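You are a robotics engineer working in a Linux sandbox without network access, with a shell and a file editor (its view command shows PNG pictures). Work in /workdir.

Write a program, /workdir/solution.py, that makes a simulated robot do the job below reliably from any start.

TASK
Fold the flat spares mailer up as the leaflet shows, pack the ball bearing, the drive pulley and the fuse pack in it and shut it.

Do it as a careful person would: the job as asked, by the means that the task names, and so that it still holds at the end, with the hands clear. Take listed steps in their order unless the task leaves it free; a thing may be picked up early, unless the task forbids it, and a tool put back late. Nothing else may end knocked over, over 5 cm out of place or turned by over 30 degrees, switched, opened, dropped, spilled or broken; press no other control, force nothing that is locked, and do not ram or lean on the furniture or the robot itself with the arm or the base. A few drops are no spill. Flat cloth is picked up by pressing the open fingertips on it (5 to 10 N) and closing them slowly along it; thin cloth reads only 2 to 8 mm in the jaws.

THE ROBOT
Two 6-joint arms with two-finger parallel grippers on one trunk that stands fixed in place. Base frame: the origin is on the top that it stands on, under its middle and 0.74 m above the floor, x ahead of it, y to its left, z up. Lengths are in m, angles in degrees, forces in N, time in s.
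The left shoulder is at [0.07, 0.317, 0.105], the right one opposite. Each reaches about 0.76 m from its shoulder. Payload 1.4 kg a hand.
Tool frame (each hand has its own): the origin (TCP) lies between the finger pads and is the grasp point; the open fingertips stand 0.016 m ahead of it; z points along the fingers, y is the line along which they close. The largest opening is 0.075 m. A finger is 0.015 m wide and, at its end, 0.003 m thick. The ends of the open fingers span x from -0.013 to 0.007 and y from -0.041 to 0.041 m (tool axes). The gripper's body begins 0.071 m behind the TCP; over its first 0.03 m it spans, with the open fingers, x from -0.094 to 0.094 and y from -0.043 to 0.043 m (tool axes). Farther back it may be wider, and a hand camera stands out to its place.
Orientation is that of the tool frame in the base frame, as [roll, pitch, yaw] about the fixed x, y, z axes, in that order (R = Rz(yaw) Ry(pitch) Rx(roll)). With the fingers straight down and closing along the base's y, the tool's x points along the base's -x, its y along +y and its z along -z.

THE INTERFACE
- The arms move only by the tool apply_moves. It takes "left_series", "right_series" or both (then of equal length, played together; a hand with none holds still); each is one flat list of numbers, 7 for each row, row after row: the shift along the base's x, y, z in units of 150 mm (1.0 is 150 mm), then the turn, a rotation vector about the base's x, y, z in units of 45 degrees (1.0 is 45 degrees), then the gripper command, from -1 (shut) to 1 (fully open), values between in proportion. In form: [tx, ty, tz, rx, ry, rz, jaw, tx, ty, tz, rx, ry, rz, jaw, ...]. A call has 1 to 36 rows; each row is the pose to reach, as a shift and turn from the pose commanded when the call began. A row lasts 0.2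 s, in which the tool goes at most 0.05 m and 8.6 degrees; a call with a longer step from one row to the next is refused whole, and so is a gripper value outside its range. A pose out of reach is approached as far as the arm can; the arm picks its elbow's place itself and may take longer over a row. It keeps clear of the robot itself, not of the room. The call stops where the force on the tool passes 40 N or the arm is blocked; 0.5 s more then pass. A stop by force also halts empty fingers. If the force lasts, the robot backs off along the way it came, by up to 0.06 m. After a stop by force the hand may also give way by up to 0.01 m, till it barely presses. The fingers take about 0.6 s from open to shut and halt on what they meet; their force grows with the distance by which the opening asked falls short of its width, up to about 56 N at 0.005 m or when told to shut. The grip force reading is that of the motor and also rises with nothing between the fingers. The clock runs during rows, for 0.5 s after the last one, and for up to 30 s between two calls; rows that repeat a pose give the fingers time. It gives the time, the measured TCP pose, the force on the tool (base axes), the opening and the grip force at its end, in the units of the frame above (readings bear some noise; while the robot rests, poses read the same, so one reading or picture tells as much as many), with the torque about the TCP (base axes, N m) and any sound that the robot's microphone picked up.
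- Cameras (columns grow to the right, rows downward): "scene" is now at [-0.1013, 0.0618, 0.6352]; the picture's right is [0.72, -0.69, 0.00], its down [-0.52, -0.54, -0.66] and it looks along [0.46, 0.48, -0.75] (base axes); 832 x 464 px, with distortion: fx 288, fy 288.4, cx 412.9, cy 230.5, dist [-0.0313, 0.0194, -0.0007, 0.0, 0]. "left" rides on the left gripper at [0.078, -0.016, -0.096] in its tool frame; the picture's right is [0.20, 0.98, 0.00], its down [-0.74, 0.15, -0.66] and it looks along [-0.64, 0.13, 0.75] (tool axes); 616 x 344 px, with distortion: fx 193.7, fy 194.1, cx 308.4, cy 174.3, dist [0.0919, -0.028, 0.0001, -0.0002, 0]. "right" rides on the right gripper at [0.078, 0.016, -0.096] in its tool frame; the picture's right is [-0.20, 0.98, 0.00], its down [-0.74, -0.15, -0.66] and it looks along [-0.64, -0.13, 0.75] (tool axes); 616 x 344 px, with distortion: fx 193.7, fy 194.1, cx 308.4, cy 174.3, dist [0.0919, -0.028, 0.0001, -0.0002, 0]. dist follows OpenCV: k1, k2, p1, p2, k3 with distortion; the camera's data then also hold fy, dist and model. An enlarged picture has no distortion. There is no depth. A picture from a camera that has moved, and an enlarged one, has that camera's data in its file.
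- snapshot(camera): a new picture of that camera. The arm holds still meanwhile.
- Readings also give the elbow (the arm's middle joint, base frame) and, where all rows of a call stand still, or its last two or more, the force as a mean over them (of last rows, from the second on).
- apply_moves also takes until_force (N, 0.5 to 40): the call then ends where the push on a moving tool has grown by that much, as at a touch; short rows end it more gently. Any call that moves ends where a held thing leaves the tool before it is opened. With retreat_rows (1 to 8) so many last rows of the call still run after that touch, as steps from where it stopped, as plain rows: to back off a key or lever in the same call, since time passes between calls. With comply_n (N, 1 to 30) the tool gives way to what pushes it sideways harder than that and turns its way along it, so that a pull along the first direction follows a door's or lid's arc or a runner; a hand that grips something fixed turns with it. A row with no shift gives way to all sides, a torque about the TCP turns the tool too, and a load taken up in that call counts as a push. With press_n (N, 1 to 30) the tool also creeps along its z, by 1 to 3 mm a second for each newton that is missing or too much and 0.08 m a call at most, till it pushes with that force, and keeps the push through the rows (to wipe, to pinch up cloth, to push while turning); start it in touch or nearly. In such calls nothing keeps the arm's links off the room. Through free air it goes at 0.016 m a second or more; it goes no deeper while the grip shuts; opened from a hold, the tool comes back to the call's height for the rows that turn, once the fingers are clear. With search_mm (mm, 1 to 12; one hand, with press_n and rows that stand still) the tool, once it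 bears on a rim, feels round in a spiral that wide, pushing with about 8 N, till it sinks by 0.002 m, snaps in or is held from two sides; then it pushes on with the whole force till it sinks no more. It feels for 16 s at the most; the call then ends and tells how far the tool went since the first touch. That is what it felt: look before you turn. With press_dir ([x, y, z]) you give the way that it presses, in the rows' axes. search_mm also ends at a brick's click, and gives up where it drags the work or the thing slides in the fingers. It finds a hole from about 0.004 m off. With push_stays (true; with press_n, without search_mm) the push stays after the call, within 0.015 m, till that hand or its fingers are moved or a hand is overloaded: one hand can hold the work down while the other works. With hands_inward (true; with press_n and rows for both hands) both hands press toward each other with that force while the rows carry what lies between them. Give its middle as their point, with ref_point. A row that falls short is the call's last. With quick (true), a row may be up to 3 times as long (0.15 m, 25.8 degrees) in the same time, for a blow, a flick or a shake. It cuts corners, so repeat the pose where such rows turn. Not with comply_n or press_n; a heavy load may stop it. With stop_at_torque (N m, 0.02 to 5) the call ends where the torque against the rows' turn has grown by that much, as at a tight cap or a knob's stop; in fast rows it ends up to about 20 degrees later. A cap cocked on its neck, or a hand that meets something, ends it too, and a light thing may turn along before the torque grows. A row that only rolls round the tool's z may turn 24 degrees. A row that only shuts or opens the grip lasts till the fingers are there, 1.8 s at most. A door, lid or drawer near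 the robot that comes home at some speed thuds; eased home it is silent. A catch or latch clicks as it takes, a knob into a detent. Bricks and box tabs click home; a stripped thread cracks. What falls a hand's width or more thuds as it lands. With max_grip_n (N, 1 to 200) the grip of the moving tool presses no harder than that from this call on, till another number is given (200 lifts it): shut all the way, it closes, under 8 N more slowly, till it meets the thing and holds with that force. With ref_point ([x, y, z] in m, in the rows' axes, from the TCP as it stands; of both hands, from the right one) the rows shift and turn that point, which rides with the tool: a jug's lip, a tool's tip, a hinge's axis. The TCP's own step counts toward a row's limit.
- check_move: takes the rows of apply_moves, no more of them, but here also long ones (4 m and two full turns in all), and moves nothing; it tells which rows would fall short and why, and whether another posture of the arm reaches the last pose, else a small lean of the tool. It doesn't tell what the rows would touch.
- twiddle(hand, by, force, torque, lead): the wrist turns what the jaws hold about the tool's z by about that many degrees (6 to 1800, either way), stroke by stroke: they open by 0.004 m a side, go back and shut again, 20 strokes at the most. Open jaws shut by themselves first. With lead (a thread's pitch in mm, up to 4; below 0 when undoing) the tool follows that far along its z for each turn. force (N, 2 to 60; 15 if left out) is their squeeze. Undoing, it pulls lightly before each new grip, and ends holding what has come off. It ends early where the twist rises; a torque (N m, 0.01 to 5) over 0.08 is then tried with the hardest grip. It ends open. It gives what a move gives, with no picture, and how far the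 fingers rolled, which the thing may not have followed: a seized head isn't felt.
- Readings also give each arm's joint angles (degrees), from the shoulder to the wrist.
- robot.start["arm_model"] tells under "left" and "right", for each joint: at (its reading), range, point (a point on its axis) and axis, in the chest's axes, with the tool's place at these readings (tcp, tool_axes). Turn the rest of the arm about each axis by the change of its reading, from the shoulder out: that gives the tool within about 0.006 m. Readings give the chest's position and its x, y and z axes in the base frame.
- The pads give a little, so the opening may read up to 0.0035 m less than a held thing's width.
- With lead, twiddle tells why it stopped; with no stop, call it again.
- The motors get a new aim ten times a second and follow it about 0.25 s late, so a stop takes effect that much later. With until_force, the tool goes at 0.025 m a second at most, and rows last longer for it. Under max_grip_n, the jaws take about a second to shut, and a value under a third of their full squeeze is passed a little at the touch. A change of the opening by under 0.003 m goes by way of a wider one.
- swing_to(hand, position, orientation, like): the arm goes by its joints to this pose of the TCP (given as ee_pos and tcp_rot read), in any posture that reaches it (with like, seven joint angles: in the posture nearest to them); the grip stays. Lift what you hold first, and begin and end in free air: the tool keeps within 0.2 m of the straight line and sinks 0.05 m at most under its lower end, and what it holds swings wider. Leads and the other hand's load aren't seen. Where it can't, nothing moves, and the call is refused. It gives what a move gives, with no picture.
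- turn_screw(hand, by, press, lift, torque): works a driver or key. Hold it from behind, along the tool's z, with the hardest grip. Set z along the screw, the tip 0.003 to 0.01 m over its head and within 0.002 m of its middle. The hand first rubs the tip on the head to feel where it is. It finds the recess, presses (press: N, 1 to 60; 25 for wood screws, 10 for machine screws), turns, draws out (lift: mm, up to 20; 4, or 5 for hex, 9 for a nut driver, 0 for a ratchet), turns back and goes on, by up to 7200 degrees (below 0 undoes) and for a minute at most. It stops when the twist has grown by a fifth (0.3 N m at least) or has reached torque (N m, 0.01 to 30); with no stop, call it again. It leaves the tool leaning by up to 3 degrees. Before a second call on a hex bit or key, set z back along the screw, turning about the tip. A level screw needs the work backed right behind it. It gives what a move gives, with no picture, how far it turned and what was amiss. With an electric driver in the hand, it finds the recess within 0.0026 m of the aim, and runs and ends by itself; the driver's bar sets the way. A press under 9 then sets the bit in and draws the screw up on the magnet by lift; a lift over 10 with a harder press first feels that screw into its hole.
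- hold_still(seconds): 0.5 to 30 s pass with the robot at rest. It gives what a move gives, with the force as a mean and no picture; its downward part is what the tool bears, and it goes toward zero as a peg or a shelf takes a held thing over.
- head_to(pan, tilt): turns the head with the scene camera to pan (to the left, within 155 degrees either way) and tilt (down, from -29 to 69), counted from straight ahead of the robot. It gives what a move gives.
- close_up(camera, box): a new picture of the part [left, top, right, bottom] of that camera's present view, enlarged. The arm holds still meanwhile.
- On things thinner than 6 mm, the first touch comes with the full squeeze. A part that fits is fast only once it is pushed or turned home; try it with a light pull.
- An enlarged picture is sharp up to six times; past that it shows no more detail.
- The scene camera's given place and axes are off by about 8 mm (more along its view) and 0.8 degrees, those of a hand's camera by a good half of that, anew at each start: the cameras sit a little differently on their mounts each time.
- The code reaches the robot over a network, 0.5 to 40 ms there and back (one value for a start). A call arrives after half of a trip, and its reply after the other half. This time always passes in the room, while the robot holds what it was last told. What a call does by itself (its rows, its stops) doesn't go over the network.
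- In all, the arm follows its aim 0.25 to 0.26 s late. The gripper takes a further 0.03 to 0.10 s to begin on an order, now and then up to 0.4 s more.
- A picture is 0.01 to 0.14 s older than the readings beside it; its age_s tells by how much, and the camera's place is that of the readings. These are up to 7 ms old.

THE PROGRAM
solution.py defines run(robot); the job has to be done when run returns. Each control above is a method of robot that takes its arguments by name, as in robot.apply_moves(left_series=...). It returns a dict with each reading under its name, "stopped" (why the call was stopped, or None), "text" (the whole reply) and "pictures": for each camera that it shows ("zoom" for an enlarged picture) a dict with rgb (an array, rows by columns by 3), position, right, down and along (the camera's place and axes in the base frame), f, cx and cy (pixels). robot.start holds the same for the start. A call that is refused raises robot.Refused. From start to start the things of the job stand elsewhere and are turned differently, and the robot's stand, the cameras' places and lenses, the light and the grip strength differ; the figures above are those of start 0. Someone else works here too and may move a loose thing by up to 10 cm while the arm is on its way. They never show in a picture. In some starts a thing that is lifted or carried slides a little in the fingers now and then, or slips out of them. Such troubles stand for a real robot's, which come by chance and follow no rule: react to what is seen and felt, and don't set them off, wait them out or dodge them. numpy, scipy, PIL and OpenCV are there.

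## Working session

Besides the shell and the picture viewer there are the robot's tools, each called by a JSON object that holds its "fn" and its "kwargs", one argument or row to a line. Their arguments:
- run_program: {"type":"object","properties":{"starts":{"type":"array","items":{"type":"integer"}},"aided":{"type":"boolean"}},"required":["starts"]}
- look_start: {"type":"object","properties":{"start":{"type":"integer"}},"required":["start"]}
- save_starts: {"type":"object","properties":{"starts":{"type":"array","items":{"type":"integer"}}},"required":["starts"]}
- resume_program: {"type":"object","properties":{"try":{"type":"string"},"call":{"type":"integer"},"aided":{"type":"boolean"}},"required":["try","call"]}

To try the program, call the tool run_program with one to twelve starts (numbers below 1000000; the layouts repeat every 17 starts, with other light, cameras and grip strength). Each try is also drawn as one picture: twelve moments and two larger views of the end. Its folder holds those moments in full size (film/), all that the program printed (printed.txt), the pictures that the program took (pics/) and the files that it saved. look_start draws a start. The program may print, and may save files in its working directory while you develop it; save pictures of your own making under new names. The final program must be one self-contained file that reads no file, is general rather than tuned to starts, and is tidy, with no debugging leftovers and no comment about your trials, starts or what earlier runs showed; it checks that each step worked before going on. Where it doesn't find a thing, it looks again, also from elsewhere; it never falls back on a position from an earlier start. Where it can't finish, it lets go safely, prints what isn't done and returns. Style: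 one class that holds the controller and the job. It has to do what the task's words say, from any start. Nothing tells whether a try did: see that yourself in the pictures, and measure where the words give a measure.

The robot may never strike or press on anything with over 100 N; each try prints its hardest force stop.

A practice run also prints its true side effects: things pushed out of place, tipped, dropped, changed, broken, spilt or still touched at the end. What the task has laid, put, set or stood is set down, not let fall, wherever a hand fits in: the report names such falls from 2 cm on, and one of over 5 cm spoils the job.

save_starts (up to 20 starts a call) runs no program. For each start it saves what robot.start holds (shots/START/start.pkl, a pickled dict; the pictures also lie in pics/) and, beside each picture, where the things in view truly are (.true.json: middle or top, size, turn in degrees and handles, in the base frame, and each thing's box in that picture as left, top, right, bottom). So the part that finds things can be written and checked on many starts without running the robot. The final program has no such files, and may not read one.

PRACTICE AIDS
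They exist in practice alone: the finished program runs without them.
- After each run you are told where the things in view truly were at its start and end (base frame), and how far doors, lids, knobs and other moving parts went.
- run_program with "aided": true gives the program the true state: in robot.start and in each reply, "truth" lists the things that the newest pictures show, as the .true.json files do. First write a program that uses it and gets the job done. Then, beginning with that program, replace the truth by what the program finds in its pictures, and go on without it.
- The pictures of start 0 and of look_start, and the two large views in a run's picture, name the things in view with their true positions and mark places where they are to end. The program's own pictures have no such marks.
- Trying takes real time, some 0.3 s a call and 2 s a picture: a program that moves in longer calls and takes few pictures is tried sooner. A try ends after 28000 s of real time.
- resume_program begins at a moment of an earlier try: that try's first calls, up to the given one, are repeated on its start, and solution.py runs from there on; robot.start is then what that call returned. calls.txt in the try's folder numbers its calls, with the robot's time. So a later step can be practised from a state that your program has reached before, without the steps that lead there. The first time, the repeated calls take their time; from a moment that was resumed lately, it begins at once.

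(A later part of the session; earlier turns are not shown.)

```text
truly, parts that move: flat spares mailer left front ear turns from 90 (shut) to 0 (open) degrees: -0 at the start, -33.7 to 158.1 on the way, 89.6 at the end; flat spares mailer inner wall turns from 90 (shut) to 0 (open) degrees: -0 at the start, -0 to 138.7 on the way, 88 at the end; flat spares mailer wall top turns from 90 (shut) to 0 (open) degrees: -0 at the start, -0.2 to 93.1 on the way, 91.2 at the end; flat spares mailer front wall turns from 90 (shut) to 0 (open) degrees: -0 at the start, -0.1 to 90.7 on the way, 89.4 at the end; flat spares mailer left side turns from 90 (shut) to 0 (open) degrees: 0 at the start, 0 to 148 on the way, 89.8 at the end; flat spares mailer left back ear turns from 90 (shut) to 0 (open) degrees: 0 at the start, -33.7 to 156 on the way, 89.4 at the end; flat spares mailer right front ear turns from 90 (shut) to 0 (open) degrees: -0 at the start, -48 to 158 on the way, 89.6 at the end; flat spares mailer back wall turns from 90 (shut) to 0 (open) degrees: -0 at the start, -0.9 to 87.5 on the way, 87.5 at the end
A step was cut short: a hand fell short of its path
The mailer is folded, packed and shut.

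start 1134: the program ran to its end; ended at 1213 s after 527 calls; force stops 0; side effects: none; picture: runs/118_start1134/film.png
truly, at the start (base frame, m): flat spares mailer middle [0.16, 0.082, 0.002], turned -65.0 degrees; ball bearing middle [0.043, -0.106, 0.009], turned -71.0 degrees; flat spares mailer inside top [0.162, 0.083, 0.003], turned -65.0 degrees; drive pulley middle [0.002, 0.481, 0.009], turned -38.0 degrees; fuse pack middle [0.145, -0.188, 0.009], turned -38.0 degrees; flat spares mailer lid flap middle [0.399, 0.196, 0.002], turned to 0.0 degrees (shut 90.0, open 0.0); leaflet middle [0.454, -0.246, 0.133], turned -88.0 degrees; flat spares mailer left lid wing middle [0.281, 0.256, 0.002], turned to 0.0 degrees (shut 90.0, open 0.0); flat spares mailer lid middle [0.324, 0.16, 0.002], turned to -0.0 degrees (shut 90.0, open 0.0); flat spares mailer left back ear middle [0.194, 0.226, 0.002], turned to 0.0 degrees (shut 90.0, open 0.0); flat spares mailer right lid wing middle [0.371, 0.066, 0.002], turned to 0.0 degrees (shut 90.0, open 0.0); flat spares mailer back wall middle [0.244, 0.122, 0.002], turned to -0.0 degrees (shut 90.0, open 0.0); parts carton middle [0.487, 0.53, 0.032], turned -90.0 degrees; parts bin middle [0.475, 0.53, 0.038], turned -92.0 degrees; flat spares mailer right side middle [0.21, -0.022, 0.002], turned to 0.0 degrees (shut 90.0, open 0.0); flat spares mailer right back ear middle [0.293, 0.018, 0.002], turned to 0.0 degrees (shut 90.0, open 0.0)
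truly, at the end (base frame, m): flat spares mailer middle [0.217, 0.037, 0.002], turned -82.0 degrees; ball bearing middle [0.192, 0.072, 0.012], turned -64.0 degrees; flat spares mailer inside top [0.219, 0.037, 0.003], turned -82.0 degrees; drive pulley middle [0.201, -0.001, 0.012], turned -137.0 degrees; fuse pack middle [0.248, 0.042, 0.012], turned 99.0 degrees; flat spares mailer left side middle [0.203, 0.128, 0.026], turned to 89.8 degrees (shut 90.0, open 0.0); flat spares mailer left lid wing middle [0.209, 0.124, 0.028], turned to 89.7 degrees (shut 90.0, open 0.0); flat spares mailer left back ear middle [0.273, 0.111, 0.026], turned to 89.5 degrees (shut 90.0, open 0.0); leaflet middle [0.462, -0.242, 0.133], turned -90.0 degrees; flat spares mailer right side middle [0.23, -0.053, 0.026], turned to 89.8 degrees (shut 90.0, open 0.0); flat spares mailer right lid wing middle [0.235, -0.049, 0.028], turned to 88.6 degrees (shut 90.0, open 0.0); flat spares mailer back wall middle [0.286, 0.048, 0.026], turned to 87.5 degrees (shut 90.0, open 0.0); flat spares mailer lid middle [0.224, 0.038, 0.046], turned to 95.3 degrees (shut 90.0, open 0.0); flat spares mailer wall top middle [0.152, 0.027, 0.049], turned to 91.4 degrees (shut 90.0, open 0.0); flat spares mailer lid flap middle [0.16, 0.029, 0.023], turned to 84.3 degrees (shut 90.0, open 0.0); flat spares mailer right back ear middle [0.292, -0.017, 0.026], turned to 89.5 degrees (shut 90.0, open 0.0)
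truly, parts that move: flat spares mailer lid flap turns from 90 (shut) to 0 (open) degrees: 0 at the start, -2.8 to 125.6 on the way, 84.3 at the end; flat spares mailer left lid wing turns from 90 (shut) to 0 (open) degrees: 0 at the start, 0 to 151.8 on the way, 89.7 at the end; flat spares mailer lid turns from 90 (shut) to 0 (open) degrees: -0 at the start, -1.4 to 95.4 on the way, 95.3 at the end; flat spares mailer left back ear turns from 90 (shut) to 0 (open) degrees: 0 at the start, -43.1 to 157.4 on the way, 89.5 at the end; flat spares mailer right lid wing turns from 90 (shut) to 0 (open) degrees: 0 at the start, 0 to 149.5 on the way, 88.6 at the end; flat spares mailer back wall turns from 90 (shut) to 0 (open) degrees: -0 at the start, -0.9 to 87.6 on the way, 87.5 at the end; flat spares mailer right side turns from 90 (shut) to 0 (open) degrees: 0 at the start, 0 to 158 on the way, 89.8 at the end; flat spares mailer right back ear turns from 90 (shut) to 0 (open) degrees: 0 at the start, -69.6 to 156.6 on the way, 89.5 at the end
A step was cut short: the drive pulley has moved
The mailer is folded, packed and shut.
```

```bash
cd /workdir; ls runs | tail -15; cat runs/118_start1116/printed.txt; cmp solution.py /tmp/solution_118.py && echo same
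```

```text
115_start1117
116_start1117
117_start1117
118_start1112
118_start1113
118_start1114
118_start1115
118_start1116
118_start1118
118_start1119
118_start1120
118_start1121
118_start1122
118_start1123
118_start1134
A step was cut short: the drive pulley has moved
A step was cut short: a hand fell short of its path
Stopped: the blank would not come to the work spot. Not done: laying out the blank, the sides, the ears, the front wall, the back wall and the flap, the wings, packing the parts, shutting the lid.
same
```

View /workdir/runs/118_start1116/film.png

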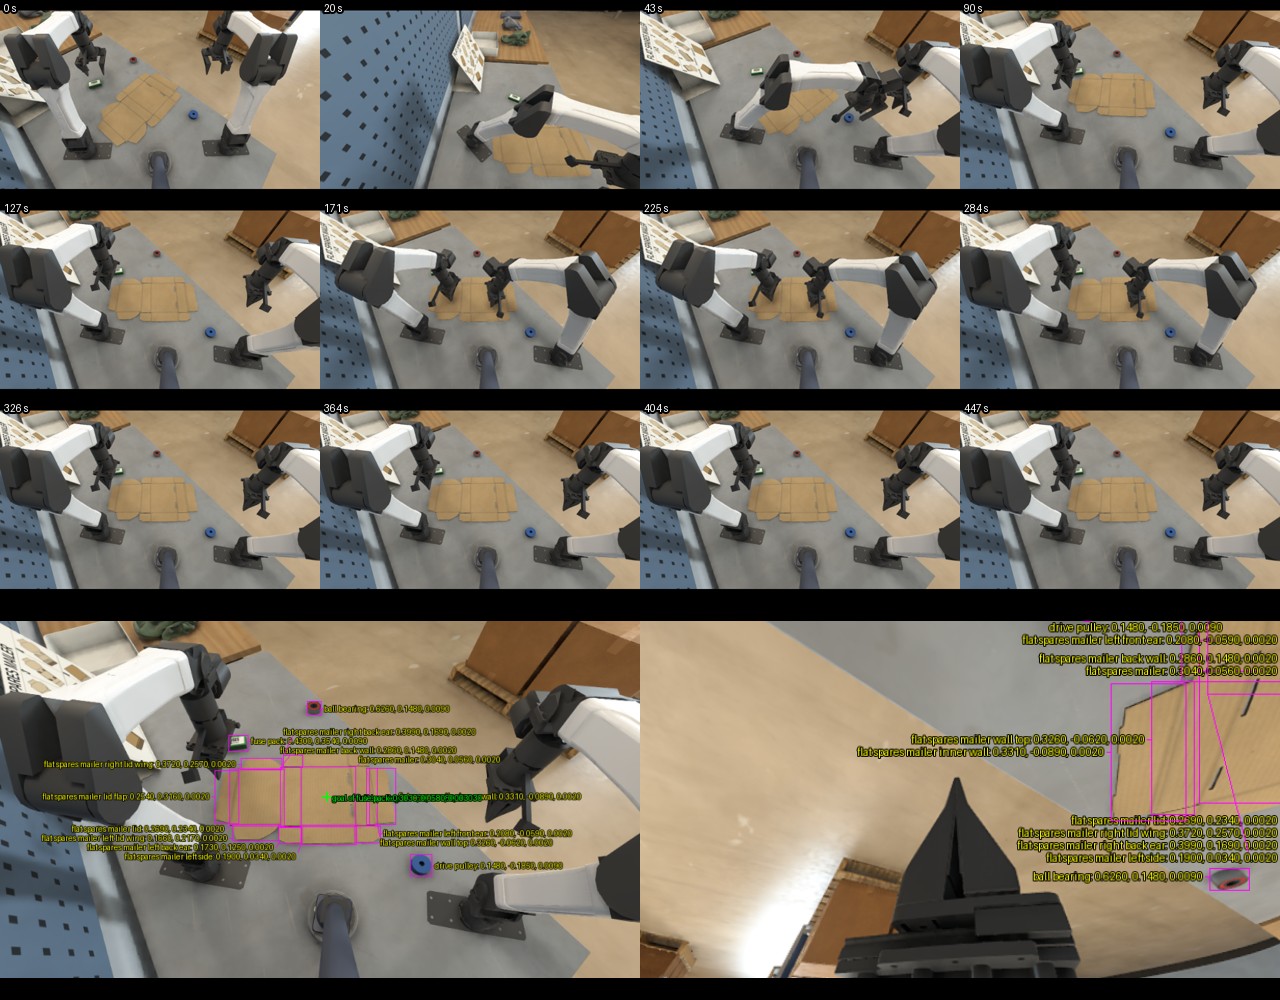

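```bash
cd /workdir; cat src/c_blank.py
```

```text
    # ------------------------------------------------------------ the flat blank

    def at(self, x, y, z):
        """A point of the box frame in the base frame."""
        return apply(flat_frame(self.place), (x, y, z))

    def in_box(self, point):
        return apply(np.linalg.inv(flat_frame(self.place)), point)

    def toward(self, x, y, z):
        return rot(z=self.place[2]) @ vec(x, y, z)

    def hold(self, hand, turn=0.0, lean=0.0, toward=90.0, tilt=0.0):
        """Tool axes against the box: headings count from the lid's side round to the other hand's.

        `tilt` then swings the fingers toward the lid.
        """
        side = SIDE[hand]
        return rot(z=self.place[2]) @ rot(x=tilt) @ rot(z=90) @ pointing(side * turn, lean, side * toward)

    def arms_offset(self):
        """How far the place where the head sees the hands at work lies from where their motors tell."""
        spot = vec(*WORK_SPOT[:2], 20)
        return np.mean([spot - forward(hand, self.solve(hand, spot, pointing(0, 20, 90 * SIDE[hand])))[:3, 3]
                        for hand in HANDS], 0) * (1, 1, 0)

    def spot(self, step):
        """Where the mailer is to lie for a step."""
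        if self.tight_side == 'left':
            x, y, yaw = TIGHT_SPOTS[' '.join(OTHER.get(word, word) for word in step.split())]
            return self.arms_offset() + (x, -y, -180 - yaw)
        return self.arms_offset() + (TIGHT_SPOTS[step] if self.tight_side else WORK_SPOT)

    def drag_blank(self):
        """Slides and turns the blank under the fingertips to the work spot."""
        goal, margin = self.spot('blank'), 15
        for tries in range(20):
            if not self.locate_blank():
                self.seek('blank', lambda camera: camera == 'scene' and self.locate_blank())
            middle = apply(flat_frame(self.place), BLANK_MIDDLE)
            shift = apply(flat_frame(goal), BLANK_MIDDLE) - middle
            turn = wrap(goal[2] - self.place[2])
            self.say('drag', shift, turn)  # DEV
            if max(norm(shift) / 3, abs(turn)) < (2 if self.tight_side and tries < 6 else 4):
                return
            turn /= np.ceil(abs(turn) / 72 + 1e-6)
            for share in (1, 0.5, 0) if norm(shift) < 90 else (0,):
                tracks = self.drag_tracks(middle, shift, share * turn, margin)
                if len(tracks) == 2:
                    break
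            if not self.attempt(self.drag_along, tracks):
                margin = min(margin + 10, 55)
        raise Failed('the blank would not come to the work spot')

    def drag_tracks(self, middle, shift, turn, margin):
        """For each hand that can follow it, the track of a spot on its side of the blank."""
        on_card = distance_from(~footprint(apply(flat_frame(self.place), OUTLINE)))

        def tracks_round(centre, span):
            tracks = {}
            for hand in HANDS:
                spot = centre + rot(z=-turn / 2) @ vec(0, -span * SIDE[hand], 0)
                track = [middle + share * shift + rot(z=share * turn) @ (spot - middle)
                         for share in np.linspace(0, 1, 7)]
                reach = norm((track - ARM_BASE[hand])[:, :2])
                if (on_map(on_card, spot) < 14 or on_map(self.inland, track) < 20
                        or reach.min() < 135 + margin or reach.max() > 480
                        or hand == self.tight_side and np.max(track, 0)[0] > WORK_SPOT[0] - 15):
                    continue
                for twist in (20, -15, 55):
                    axes = pointing(twist * SIDE[hand], 15, 75 * SIDE[hand])
                    if (min(foot_room(hand, frame(p, axes)) for p in track) > margin
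                            and self.room(hand, [dict(to=p, axes=axes) for p in track]) > 8):
                        tracks[hand] = track, axes
                        break
            return tracks

        grips = sorted(((self.at(x, y, CARD), span, abs(x)) for x in (-40, 0, 40) for y in range(-55, 200, 15)
                        for span in (100, 80)), key=lambda grip: abs(grip[0][0] - 270) - 3 * grip[1] + grip[2])
        tracks = max((tracks_round(*grip[:2]) for grip in grips), key=len)
        if not tracks and not turn:
            raise Failed('the blank is out of reach')
        return tracks

    def drag_along(self, tracks):
        expected = self.place
        for height in (55, 110):
            self.move(**{hand: dict(to=track[0] + (0, 0, height), axes=axes, swing=True)
                         for hand, (track, axes) in tracks.items()})
            if all([self.sight_blank(hand) for hand in tracks]):
                break
            if self.locate_blank() and norm(wrap(self.place - expected)) > 15:
                raise Failed('the blank has moved')
        paths = {}
        for hand, (track, _) in tracks.items():
            pulls = [2.8 * unit(b - a) + (0, 0, -5) for a, b in zip(track, track[1:])]
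            paths[hand] = [dict(to=track[0] + (0, 0, 12), jaw=0, swing=True), dict(to=track[0], speed=25),
                           dict(force=(0, 0, -5), rows=2), dict(force=pulls[0])]
            paths[hand] += [dict(to=p, force=pull) for p, pull in zip(track[1:], pulls)] + [dict(rows=2)]
        self.move(**paths)
        for _ in range(3):
            behind = {hand: (track[-1] - self.tip(hand)) * (1, 1, 0) for hand, (track, _) in tracks.items()}
            if max(map(norm, behind.values())) < 4:
                break
            self.move(**{hand: dict(to=self.target(hand)[:3, 3] + gap.clip(-15, 15)) for hand, gap in behind.items()})
        self.move(**{hand: dict(to=self.tip(hand), force=(0, 0, -3)) for hand in tracks})

    def calibrate(self):
        """Learns both arms' errors by looking at the blank from poses like those of the work."""
        self.sightings = {hand: [] for hand in HANDS}
        for number, (x, y, z, *hold) in enumerate(CALIBRATION_POSES):
            try:
                self.move(**{hand: dict(to=self.at(SIDE[hand] * x, y, z), axes=self.hold(hand, *hold), jaw=0, swing=True)
                             for hand in HANDS})
            except Failed:
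                self.rest()
                continue
            self.settle(*HANDS, within=9)
            for hand in HANDS:
                if not number:
                    self.sight_fingers(hand)
                self.sight_blank(hand, limit=15)
        if min([self.fit_arm(hand, limit=15) for hand in HANDS]) < 5:
            raise Failed('the hand cameras do not make out the blank')
        self.rest()
```

```bash
cd /workdir; cut -c1-170 runs/118_start1116/calls.txt | sed -n 1,250p | awk 'NR%1==0' | cut -c1-110 | head -130
```

```text
1 2.6 s apply_moves
2 3.3 s swing_to
3 5.9 s apply_moves
4 6.6 s swing_to
5 7.8 s head_to
6 7.8 s snapshot
7 7.9 s snapshot
8 8.7 s close_up
9 9.2 s close_up
10 9.4 s close_up
11 11.1 s head_to
12 11.2 s snapshot
13 11.4 s close_up
14 13.8 s head_to
15 13.8 s snapshot
16 17.7 s apply_moves
17 19.9 s head_to
18 19.9 s snapshot
19 20.4 s close_up
20 24.5 s apply_moves
21 28.2 s apply_moves
22 30.4 s head_to
23 30.4 s snapshot
24 34.5 s apply_moves
25 36.2 s head_to
26 36.2 s snapshot
27 38.1 s apply_moves
28 38.1 s check_move
29 38.2 s check_move
30 38.9 s check_move
31 39.0 s check_move
32 43.2 s apply_moves
33 44.2 s apply_moves
34 45.1 s apply_moves
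35 46.1 s apply_moves
36 47.5 s apply_moves
37 47.5 s snapshot
38 48.9 s apply_moves
39 48.9 s snapshot
40 50.2 s apply_moves
41 50.3 s snapshot
42 50.4 s snapshot
43 50.6 s snapshot
44 52.2 s apply_moves
45 53.2 s apply_moves
46 54.1 s apply_moves
47 54.2 s snapshot
48 56.0 s apply_moves
49 57.7 s apply_moves
50 59.3 s apply_moves
51 63.7 s apply_moves
52 63.7 s snapshot
53 64.2 s close_up
54 67.8 s apply_moves
55 67.9 s snapshot
56 69.6 s apply_moves
57 69.6 s snapshot
58 71.0 s apply_moves
59 71.0 s snapshot
60 72.4 s apply_moves
61 72.4 s snapshot
62 72.5 s snapshot
63 79.5 s apply_moves
64 80.4 s apply_moves
65 81.2 s apply_moves
66 81.9 s apply_moves
67 83.0 s apply_moves
68 87.6 s apply_moves
69 90.4 s apply_moves
70 90.5 s snapshot
71 91.2 s close_up
72 94.0 s apply_moves
73 94.0 s snapshot
74 98.5 s apply_moves
75 99.3 s apply_moves
76 100.3 s apply_moves
77 103.1 s apply_moves
78 103.1 s snapshot
79 103.8 s close_up
80 108.3 s apply_moves
81 108.3 s snapshot
82 108.9 s snapshot
83 112.7 s apply_moves
84 114.5 s apply_moves
85 116.2 s apply_moves
86 117.8 s apply_moves
87 119.3 s apply_moves
88 121.5 s apply_moves
89 122.3 s swing_to
90 125.8 s apply_moves
91 126.7 s swing_to
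92 126.7 s snapshot
93 127.2 s close_up
94 131.2 s apply_moves
95 131.2 s snapshot
96 131.8 s snapshot
97 136.4 s apply_moves
98 137.4 s apply_moves
99 139.9 s apply_moves
100 143.7 s apply_moves
101 143.7 s snapshot
102 144.3 s close_up
103 148.1 s apply_moves
104 148.2 s snapshot
105 148.9 s snapshot
106 153.5 s apply_moves
107 154.4 s apply_moves
108 157.0 s apply_moves
109 160.7 s apply_moves
110 160.8 s snapshot
111 161.3 s close_up
112 165.2 s apply_moves
113 165.3 s snapshot
114 166.2 s snapshot
115 171.1 s apply_moves
116 172.0 s apply_moves
117 174.6 s apply_moves
118 178.4 s apply_moves
119 178.4 s snapshot
120 179.0 s close_up
121 182.9 s apply_moves
122 182.9 s snapshot
123 183.7 s snapshot
124 188.5 s apply_moves
125 189.4 s apply_moves
126 192.0 s apply_moves
127 195.8 s apply_moves
128 195.8 s snapshot
129 196.4 s close_up
130 200.2 s apply_moves
```

```bash
cd /workdir; cat dev/off.py; cat dev/mk.py; cat dev/full.py; cat dev/env.py; grep -n "WORK_SPOT\|TIGHT_SPOTS" src/*.py | head -30
```

```text
# offline views from a plain run's pics
exec(open('/workdir/dev/env.py').read())
def pv(r,name,err=np.zeros(6)):
    p=json.load(open(rd(r)+f'/pics/{name}.json'))
    told=frame(1e3*vec(*p['position']),Rotation.from_matrix(np.array([p[k] for k in('right','down','along')]).T).as_matrix())
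    return dict(rgb=cv2.imread(rd(r)+f'/pics/{name}.png')[...,::-1].astype(np.float32),told=told,pose=told@nudge(err),focal=vec(p['f'],p.get('fy',p['f'])),centre=vec(p['cx'],p['cy']),dist=p.get('dist',(0,0)))
def blank(r,scene,zoom):
    rough=search_blank(pv(r,scene));view=pv(r,zoom)
    x,_,m=fit_outline(view,lambda x:np.linalg.inv(flat_frame(rough+x[6:]))@view['told']@nudge(x),vec(6,6,10,.6,.6,.6,30,30,6),(24,16,10,6,4,3))
    return x[:6],rough+x[6:]
import sys,glob,pickle,zlib,base64,os
# mk.py exp.py [run call]
s=''.join(open(f).read() for f in sorted(glob.glob('/workdir/src/[a-y]_*.py')));st=None
if len(sys.argv)>2:
    f=open(glob.glob(f'/workdir/runs/{sys.argv[2]}*')[0]+'/states.pkl','rb')
    while f.peek(1):
        d=pickle.load(f)
        if d['n']==int(sys.argv[3]): st=base64.b64encode(zlib.compress(pickle.dumps(d))).decode()
    assert st
open('/workdir/solution.py','w').write(s+open('/workdir/dev/hook.py').read()+open(sys.argv[1]).read()+f'\nFIRST={int(os.environ.get("FROM",0))}\nQUIET={bool(os.environ.get("Q"))}\nSTATE={st!r}\n')


ONCE=False
def main(s):
    s.FROM=FIRST;s.work()
    if s.T: s.where()
import pickle,json,time,sys,glob
exec(''.join(open(f).read() for f in sorted(glob.glob('/workdir/src/[a-y]_*.py'))))
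np.set_printoptions(precision=1,suppress=True,linewidth=200)
def rd(r): return glob.glob(f'/workdir/runs/{r}*')[0]
def log(r): return [json.loads(l) for l in open(rd(r)+'/log.jsonl')]
def job(state):
    j=MailerJob.__new__(MailerJob);j.tight_side=None;j.grips_tried=[];j.__dict__.update(state);j.__dict__.pop('spot',0);j.say=j.note=lambda *a,**k:print(*a);return j
def view(r,n):
    v=pickle.load(open(rd(r)+f'/v{n:03d}.pkl','rb'));v['rgb']=cv2.imread(rd(r)+f'/v{n:03d}.png')[...,::-1].astype(np.float32);return v,job(v['state'])
def states(r):
    f=open(rd(r)+'/states.pkl','rb');o={}
    while f.peek(1): d=pickle.load(f);o[d['n']]=d
    return o
src/a_head.py:78:WORK_SPOT = vec(280, 15, -90)       # x, y, yaw: both hands reach it and the head sees into the box
src/a_head.py:80:TIGHT_SPOTS = {'blank': (247, 114, -91), 'right back ear': (222, 95, -80), 'right front ear': (260, 80, -81),
src/c_blank.py:23:        spot = vec(*WORK_SPOT[:2], 20)
src/c_blank.py:30:            x, y, yaw = TIGHT_SPOTS[' '.join(OTHER.get(word, word) for word in step.split())]
src/c_blank.py:32:        return self.arms_offset() + (TIGHT_SPOTS[step] if self.tight_side else WORK_SPOT)
src/c_blank.py:68:                        or hand == self.tight_side and np.max(track, 0)[0] > WORK_SPOT[0] - 15):
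src/f_job.py:78:        in_the_way = MAP_GRID[(self.clear < 0) & (self.inland > 50) & (norm(MAP_GRID - WORK_SPOT[:2] - (100, 0)) < 210)]
src/f_job.py:87:                                            *[apply(flat_frame(self.spot(step)), OUTLINE) for step in TIGHT_SPOTS],
```

```bash
cd /workdir; sed -n 1,190p src/f_job.py; cat dev/hook.py
```

```text
    # ------------------------------------------------------------ the job

    def observe(self, *options):
        """Finds the mailer anew. Each option bounds some creases; the one best borne out gives their angles."""
        options = options or ({},)
        extremes = [{**self.angles, **{name: bounds[end] for name, bounds in ranges.items()}}
                    for ranges in options for end in (0, 1)]
        points = np.vstack([apply(flat_frame(self.place) @ folding(name, angles), EDGES[name][0])
                            for name in PANELS for angles in extremes])
        for slide, margin in ((32, vec(12, 0, 0)), (112, vec(100, 100, 0))):
            view = self.look_at(np.vstack([points - margin, points + margin]))
            fits = [(*fit_mailer(view, self.place, self.angles, ranges, slide), ranges) for ranges in options]
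            [self.compare(*fit) for fit in fits]  # DEV
            evidence, borne, place, angles, ranges = max(fits, key=lambda fit: fit[0])
            if borne > 0.88 and evidence > 70:
                break
        if borne < 0.7 or evidence < 20:
            raise Failed('the mailer is not to be made out')
        self.place = place
        self.angles.update({name: angles[name] for name in ranges})
        return ranges

    def slide_tray(self, hands, goal):
        """Pinches a standing side and slides the mailer to a place by it."""
        def grip(hand, depth):
            return self.side_grip(hand, 88, -10 - 25 * lid_overhangs, depth, 0.2 * lid_overhangs)

        lid_overhangs = self.angles['lid'] > 15
        hand = max(hands, key=lambda hand: self.room(hand, [grip(hand, -25)]))
        self.go(hand, dict(grip(hand, -25), jaw=36, point=(0, 0, 0), swing=True), grip(hand, 20), dict(jaw=0, rows=5))
        self.place = goal
        self.go(hand, dict(grip(hand, 20), speed=40), dict(rows=2), dict(jaw=25, rows=3), grip(hand, -25))

    def recentre(self, step):
        """Brings the mailer to its spot for a step, unless it lies near enough."""
        goal, standing = self.spot(step), [hand for hand in HANDS if self.angles[hand + ' side'] > 60]
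        for _ in range(2):
            if norm((goal - self.place) / ((8, 10, 3) if self.tight_side else (16, 28, 8))) < 1:
                return
            self.say('recentre', goal - self.place)  # DEV
            if not standing:
                return self.drag_blank()
            self.attempt(self.slide_tray, standing, goal)
            self.observe()

    def attempt(self, step, *arguments):
        """Runs a step and takes the hands away. Tells whether it ran through."""
        try:
            step(*arguments)
            self.rest()
            return True
        except (Failed, self.robot.Refused) as trouble:
            print(f'A step was cut short: {trouble}')
            self.say('TROUBLE', step.__name__, str(trouble)[:160])  # DEV
            self.let_go()
            return False

    def insist(self, spot, step, least, *options):
        """Repeats a step till it has bent the creases and the picture shows them folded as far as `least` asks."""
        def folded():
            return all(self.angles[name] >= angle for name, angle in least.items())

        if folded(): return  # DEV
        bent = False
        for tries in range(4):
            if tries: self.again(list(least))  # DEV
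            self.recentre(spot)
            self.attempt(step)
            bent = bent or folded()
            self.observe(*options)
            if bent and folded():
                return
        raise Failed(f'the {" or the ".join(least)} does not stay folded')

    def clear_spot(self):
        """Sees what room there is for the work, and parks the parts that lie there or on the blank's way."""
        in_the_way = MAP_GRID[(self.clear < 0) & (self.inland > 50) & (norm(MAP_GRID - WORK_SPOT[:2] - (100, 0)) < 210)]
        if len(in_the_way) > 350:
            self.tight_side = 'left' if in_the_way[:, 1].mean() > 0 else 'right'
        goal = self.spot('blank')
        first, last = (apply(flat_frame(place), BLANK_MIDDLE) for place in (self.place, goal))
        turn = wrap(goal[2] - self.place[2])
        poses = [frame(first + min(1, share) * (last - first), rot(z=self.place[2] + max(0, share - 1) * turn))
                 for share in np.linspace(0, 2, 41)]
        from_work = distance_from(footprint(*[apply(pose, OUTLINE - BLANK_MIDDLE) for pose in poses],
                                            *[apply(flat_frame(self.spot(step)), OUTLINE) for step in TIGHT_SPOTS],
                                            apply(flat_frame(goal), ELBOW_ROOM)))
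        self.say('spot', goal, len(in_the_way));self.drawmap('map.png', from_work == 0)  # DEV
        for name in sorted(self.parts, key=lambda name: norm((self.parts[name] - goal)[:2]), reverse=True):
            for _ in range(4):
                if name not in self.parts:
                    self.seek_part(name)
                if (on_map(from_work, self.parts[name]) > 34
                        or self.attempt(lambda: self.park(name, *self.pick_up(name, self.plan_grip(name)), from_work))):
                    break

    def lay_out(self):
        self.clear_spot()
        self.say('cleared')  # DEV
        self.drag_blank()
        self.say('dragged')  # DEV
        self.calibrate()
        self.drag_blank()
        if self.T: self.tie()  # DEV

    def fold_sides(self):
        def pry():
            for force in (14.5, 15.5, 16.5):
                pried = self.attempt(self.pry_side, hand, force)
                self.observe({hand + ' side': (0, 15 if pried else 95)})
                if pried or self.angles[hand + ' side'] > 20:
                    return

        def step():
            if hand in tried and self.angles[hand + ' side'] < 20:
                pry()
            tried.add(hand)
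            self.raise_side(hand)

        tried = set()
        for hand in HANDS:
            pry()
        for hand in HANDS:
            self.insist('blank', step, {hand + ' side': 80},
                        {hand + ' side': (0, 95), hand + ' front ear': (-50, 5), hand + ' back ear': (-50, 5)})

    def fold_ears(self):
        for hand in HANDS[::-1]:
            for end in ('back', 'front'):
                name = f'{hand} {end} ear'
                self.insist(name, lambda: self.fold_ear(hand, end), {name: 87}, {**STANDING_SIDES, name: (-50, 110)})

    def fold_front(self):
        def lift():
            self.slip_under(first, 64, -144, 165, 52, 90)
            self.raise_front(first)

        first = self.tight_side or 'right'
        self.WATCH = ('front', 'top', 'inner', 'right front ear', 'right side')  # DEV
        self.insist('front', lift, dict(front=28, inner=40), dict(STANDING_SIDES, front=(40, 46), inner=(50, 60)),
                    dict(STANDING_SIDES, front=(0, 70), inner=(0, 75)))
        self.clicks = 0
        for tries in range(4):
            if tries: self.again('latch')  # DEV
            self.recentre('front')
            for leaning in [hand for hand in HANDS if self.angles[hand + ' side'] < 80]:
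                self.say('straighten', leaning)  # DEV
                self.attempt(self.straighten_side, leaning)
                self.observe(STANDING_SIDES)
            self.attempt(self.roll_front, OTHER[first] if tries % 2 and not self.tight_side else first)
            self.observe(dict(front=(88, 90), top=(84, 86), inner=(94, 96)),
                         dict(STANDING_SIDES, front=(30, 60), top=(0, 35), inner=(40, 80)))
            if self.angles['front'] < 82:
                self.clicks = 0
            elif self.clicks > 1:
                break
        if self.angles['front'] < 82:
            raise Failed("the front wall's tabs do not take")
        self.angles.update(front=89.5, top=84, inner=95.5,
                           **{f'{hand} {name}': 89.5 for hand in HANDS for name in ('side', 'front ear')})
        self.attempt(self.press_front)
        self.observe()

    def fold_back(self):
        def step():
            self.slip_under(hand, 55, 270, -15, 56, 75)
            self.raise_back(hand)

        hand = OTHER.get(self.tight_side, 'right')
        self.WATCH = ('back', 'lid', 'flap')  # DEV
        self.insist('back', step, dict(back=25, flap=55), dict(back=(0, 60), flap=(0, 90)))

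    def fold_wings(self):
        def begin():
            self.insist('wings up', lambda: self.fold_wing(wing, wing), {name: 58}, {'back': (20, 55), name: (0, 85)})

        def finish():
            if self.angles[name] < 50:
                begin()
                self.recentre('wings over')
            self.fold_wing(OTHER[wing], wing)

        wings = {wing: wing + ' wing' for wing in HANDS}
        for wing, name in wings.items():
            begin()
        for wing, name in wings.items():
            self.angles[name] = min(self.angles[name], 72)
            self.insist('wings over', finish, {name: 80}, {'back': (20, 55), name: (40, 100)})



import pickle,json,base64,zlib,time,traceback
np.set_printoptions(precision=1,suppress=True,linewidth=200)
W=dict;ONCE=True;L,R_='left','right'
class Dev(MailerJob):
    def __init__(s,robot):
        s.n=0;s.T={};super().__init__(robot)
        if STATE:
            d=pickle.loads(zlib.decompress(base64.b64decode(STATE)));d.pop('spot',0);s.__dict__.update(d)
            if s.overview: s.overview['rgb']=np.zeros((464,832,3),np.float32)
        s.tr(robot.start)
    def tr(s,r):
        for t in r.get('truth') or []: s.T[t['name'].replace('flat spares mailer ','')]=t
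        N=[t['name'][19:] for t in r.get('truth') or []]
        if 'lid' in N and 'back wall' not in N and 'back wall' in s.T:
            t=s.T['lid'];d=vec(*t['centre'])-t['pivot'];s.T['back wall']['now']=float(np.degrees(np.arctan2(d[2],d@np.cross((0,0,1),t['axis'])))%360-t['now'])
    def call(s,c,**k):
        r=super().call(c,**k);s.n+=1;s.tr(r)
        if c=='apply_moves':
            for l in r['text'].split('\n'):
                if not l.startswith(('clock','left_','right_','chest','head','left joints','right joints','stops so far')): s.out(f'  >>{s.n} '+l[:200])
        with open('log.jsonl','a') as f: f.write(json.dumps({'n':s.n,'c':c,'r':{k:v for k,v in r.items() if k not in('pictures','text','truth')},'T':s.T,**{k:{h:list(v) for h,v in getattr(s,k).items()} for k in('aim','command','way','force')}})+'\n')
        return r
    def out(s,l):
        if not QUIET: print(l)
        with open('say.txt','a') as f: f.write(l+'\n')
    def note(s,*a):
        with open('say.txt','a') as f: f.write(f'  ({s.n}) '+' '.join(' '.join(f'{x:.1f}' if isinstance(x,float) else str(x) for x in a).split())+'\n')
    def look(s,camera,box=None):
        v=super().look(camera,box)
        cv2.imwrite(f'v{s.n:03d}.png',v['rgb'][...,::-1].astype(np.uint8))
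        pickle.dump({**v,'rgb':None,'camera':camera,'state':s.state()},open(f'v{s.n:03d}.pkl','wb'));return v
    def state(s):
        d={k:v for k,v in s.__dict__.items() if k!='robot'};d['reading']={k:v for k,v in s.reading.items() if k not in('pictures','text','truth','arm_model')}
        if s.overview: d['overview']={**s.overview,'rgb':None}
        return d
    NAMES={'front':'front wall','top':'wall top','inner':'inner wall','back':'back wall','flap':'lid flap','left wing':'left lid wing','right wing':'right lid wing'}
    def tang(s): return {k:s.T[s.NAMES.get(k,k)]['now'] for k in CREASES}
    def traw(s):
        a=s.tang();P=np.array([apply(folding(k,a),(c[1],c[2],1.6)) for k,c in CREASES.items()]);Q=1e3*np.array([s.T[s.NAMES.get(k,k)]['pivot'] for k in CREASES])
        i=[0,1,2,3,4,5,6,7];m=s.T['flat spares mailer']
        return least_squares(lambda x:(apply(flat_frame(x),P[i])-Q[i])[:,:2].ravel(),[m['centre'][0]*1e3,m['centre'][1]*1e3,m['yaw']],loss='cauchy').x
    def tie(s): s.link=flat_frame(s.place)@np.linalg.inv(flat_frame(s.traw()))
    def tplace(s):
        f=s.link@flat_frame(s.traw());return vec(f[0,3],f[1,3],heading(f[:,0]))
    def true(s): s.place=s.tplace();s.angles=s.tang()
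    FROM=0;PANEL='base'
    def ease(s,h,*path):
        if not s.T: return super().ease(h,*path)
        o='';name=s.PANEL
        for l in path:
            try: s.go(h,l)
            except Failed: s.say(o);raise
            p=s.box(s.tip(h));F=rot(z=-s.place[2])@s.reading[h+"_force"];a=s.tang();q=apply(np.linalg.inv(flat_frame(s.tplace())@folding(name,a)),s.tip(h))
            o+=f'{q[0]:.0f},{q[1]:.1f},{q[2]:.1f} F{F[0]:.0f},{F[1]:.0f},{F[2]:.0f} '+'/'.join(f'{a[k]:.0f}' for k in (s.WATCH or [name]))+' ;'+str(s.n)+' '
        s.say(o)
    WATCH=()
    def again(s,w):
        s.say('AGAIN',w);print('again',s.n,w)
        if ONCE: raise Failed('once')
    def compare(s,ev,borne,place,angles,ranges):
        sh=lambda k:''.join(w[0] for w in k.split()) if ' ' in k else k
        if not s.T: return s.out(f'  obs {place} {ev:.0f} {borne:.2f} '+' '.join(f'{sh(k)}{angles[k]:.0f}' for k in ranges))
        t=s.tang();s.out(' '.join((f'  obs{s.n} {place} err{place-s.tplace()} {ev:.0f} {borne:.2f} '+' '.join(f'{sh(k)}={t[k]:.0f}{angles[k]-t[k]:+.0f}' for k in ranges)).split()))
    def observe(s,*r): o=super().observe(*r);s.keep();return o
    def where(s):
        s.out('  parts '+' '.join(f"{k[0]}{apply(np.linalg.inv(flat_frame(s.traw())),1e3*vec(*s.T[k]['centre']))}t{s.T[k]['tilt']}" for k in PARTS if k in s.T))
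    def drawmap(s,name='map.png',extra=None):
        im=plan_view(s.overview,MAP_GRID,0)*.7;im[s.bare]+=(0,50,0);im[s.clear<0]+=(120,0,0);im[abs(s.inland-4)<3]=255
        if extra is not None: im[extra]+=(0,0,90)
        im=im.clip(0,255).astype(np.uint8)
        for p in s.parts.values(): cv2.circle(im,tuple(map(int,to_map(p))),7,(255,255,0),1)
        cv2.imwrite(name,im.transpose(1,0,2)[::-1,::-1,::-1])
    def keep(s):
        with open('states.pkl','ab') as f: pickle.dump(s.state(),f)
    def track(s,h,miss,extra):
        I=lambda v:','.join(f'{x:.0f}' for x in rot(z=-s.place[2])@v)
        o=f'{s.n}: e{I(miss)} F{I(s.force[h])} '+('/'.join(f'{s.tang()[k]:.0f}' for k in s.WATCH) if s.T else '')
        s.out(o) if s.WATCH else s.note(o)
    def box(s,p): return apply(np.linalg.inv(flat_frame(s.place)),p)
    def pic(s,m=150,y0=-150,y1=150,z=60): return s.look_at([s.at(x,y,zz) for x in(-m,m) for y in(y0,y1) for zz in(0,z)])
    def say(s,*a,h=()):
        o=f'[{s.n}] '+' '.join(f'{x:.1f}' if isinstance(x,float) else str(x) for x in a)
        for k in ([h] if isinstance(h,str) else h if s.place is not None else ()): o+=f' {k[0]}:{s.box(s.tip(k))} F{np.round(rot(z=-s.place[2])@s.reading[k+"_force"]).astype(int)} o{s.opening(k):.0f}'
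        m=s.T.get('flat spares mailer')
        if m: o+=f' | {m["centre"][0]*1e3:.0f},{m["centre"][1]*1e3:.0f},{m["centre"][2]*1e3:.0f},{m["yaw"]:.0f},{m["tilt"]} '+' '.join(''.join(w[0] for w in k.split())+f'={t["now"]:.0f}' for k,t in sorted(s.T.items()) if 'now' in t and abs(t['now']-getattr(s,'was',{}).get(k,0))>0.7)
        s.was={k:(t['now'] if abs(t['now']-getattr(s,'was',{}).get(k,0))>0.7 else getattr(s,'was',{}).get(k,0)) for k,t in s.T.items() if 'now' in t}
        s.out(' '.join(o.split()).replace('[ ','[').replace(' ]',']'))
        with open('states.pkl','ab') as f: pickle.dump(s.state(),f)
def run(robot):
    s=Dev(robot)
    try: main(s)
    except Failed as e: s.say('FAILED',str(e)[:150],h=HANDS if s.place is not None else ());print('FAILED',s.n,str(e)[:100])
    s.say('end t=',s.reading['clock'])
```

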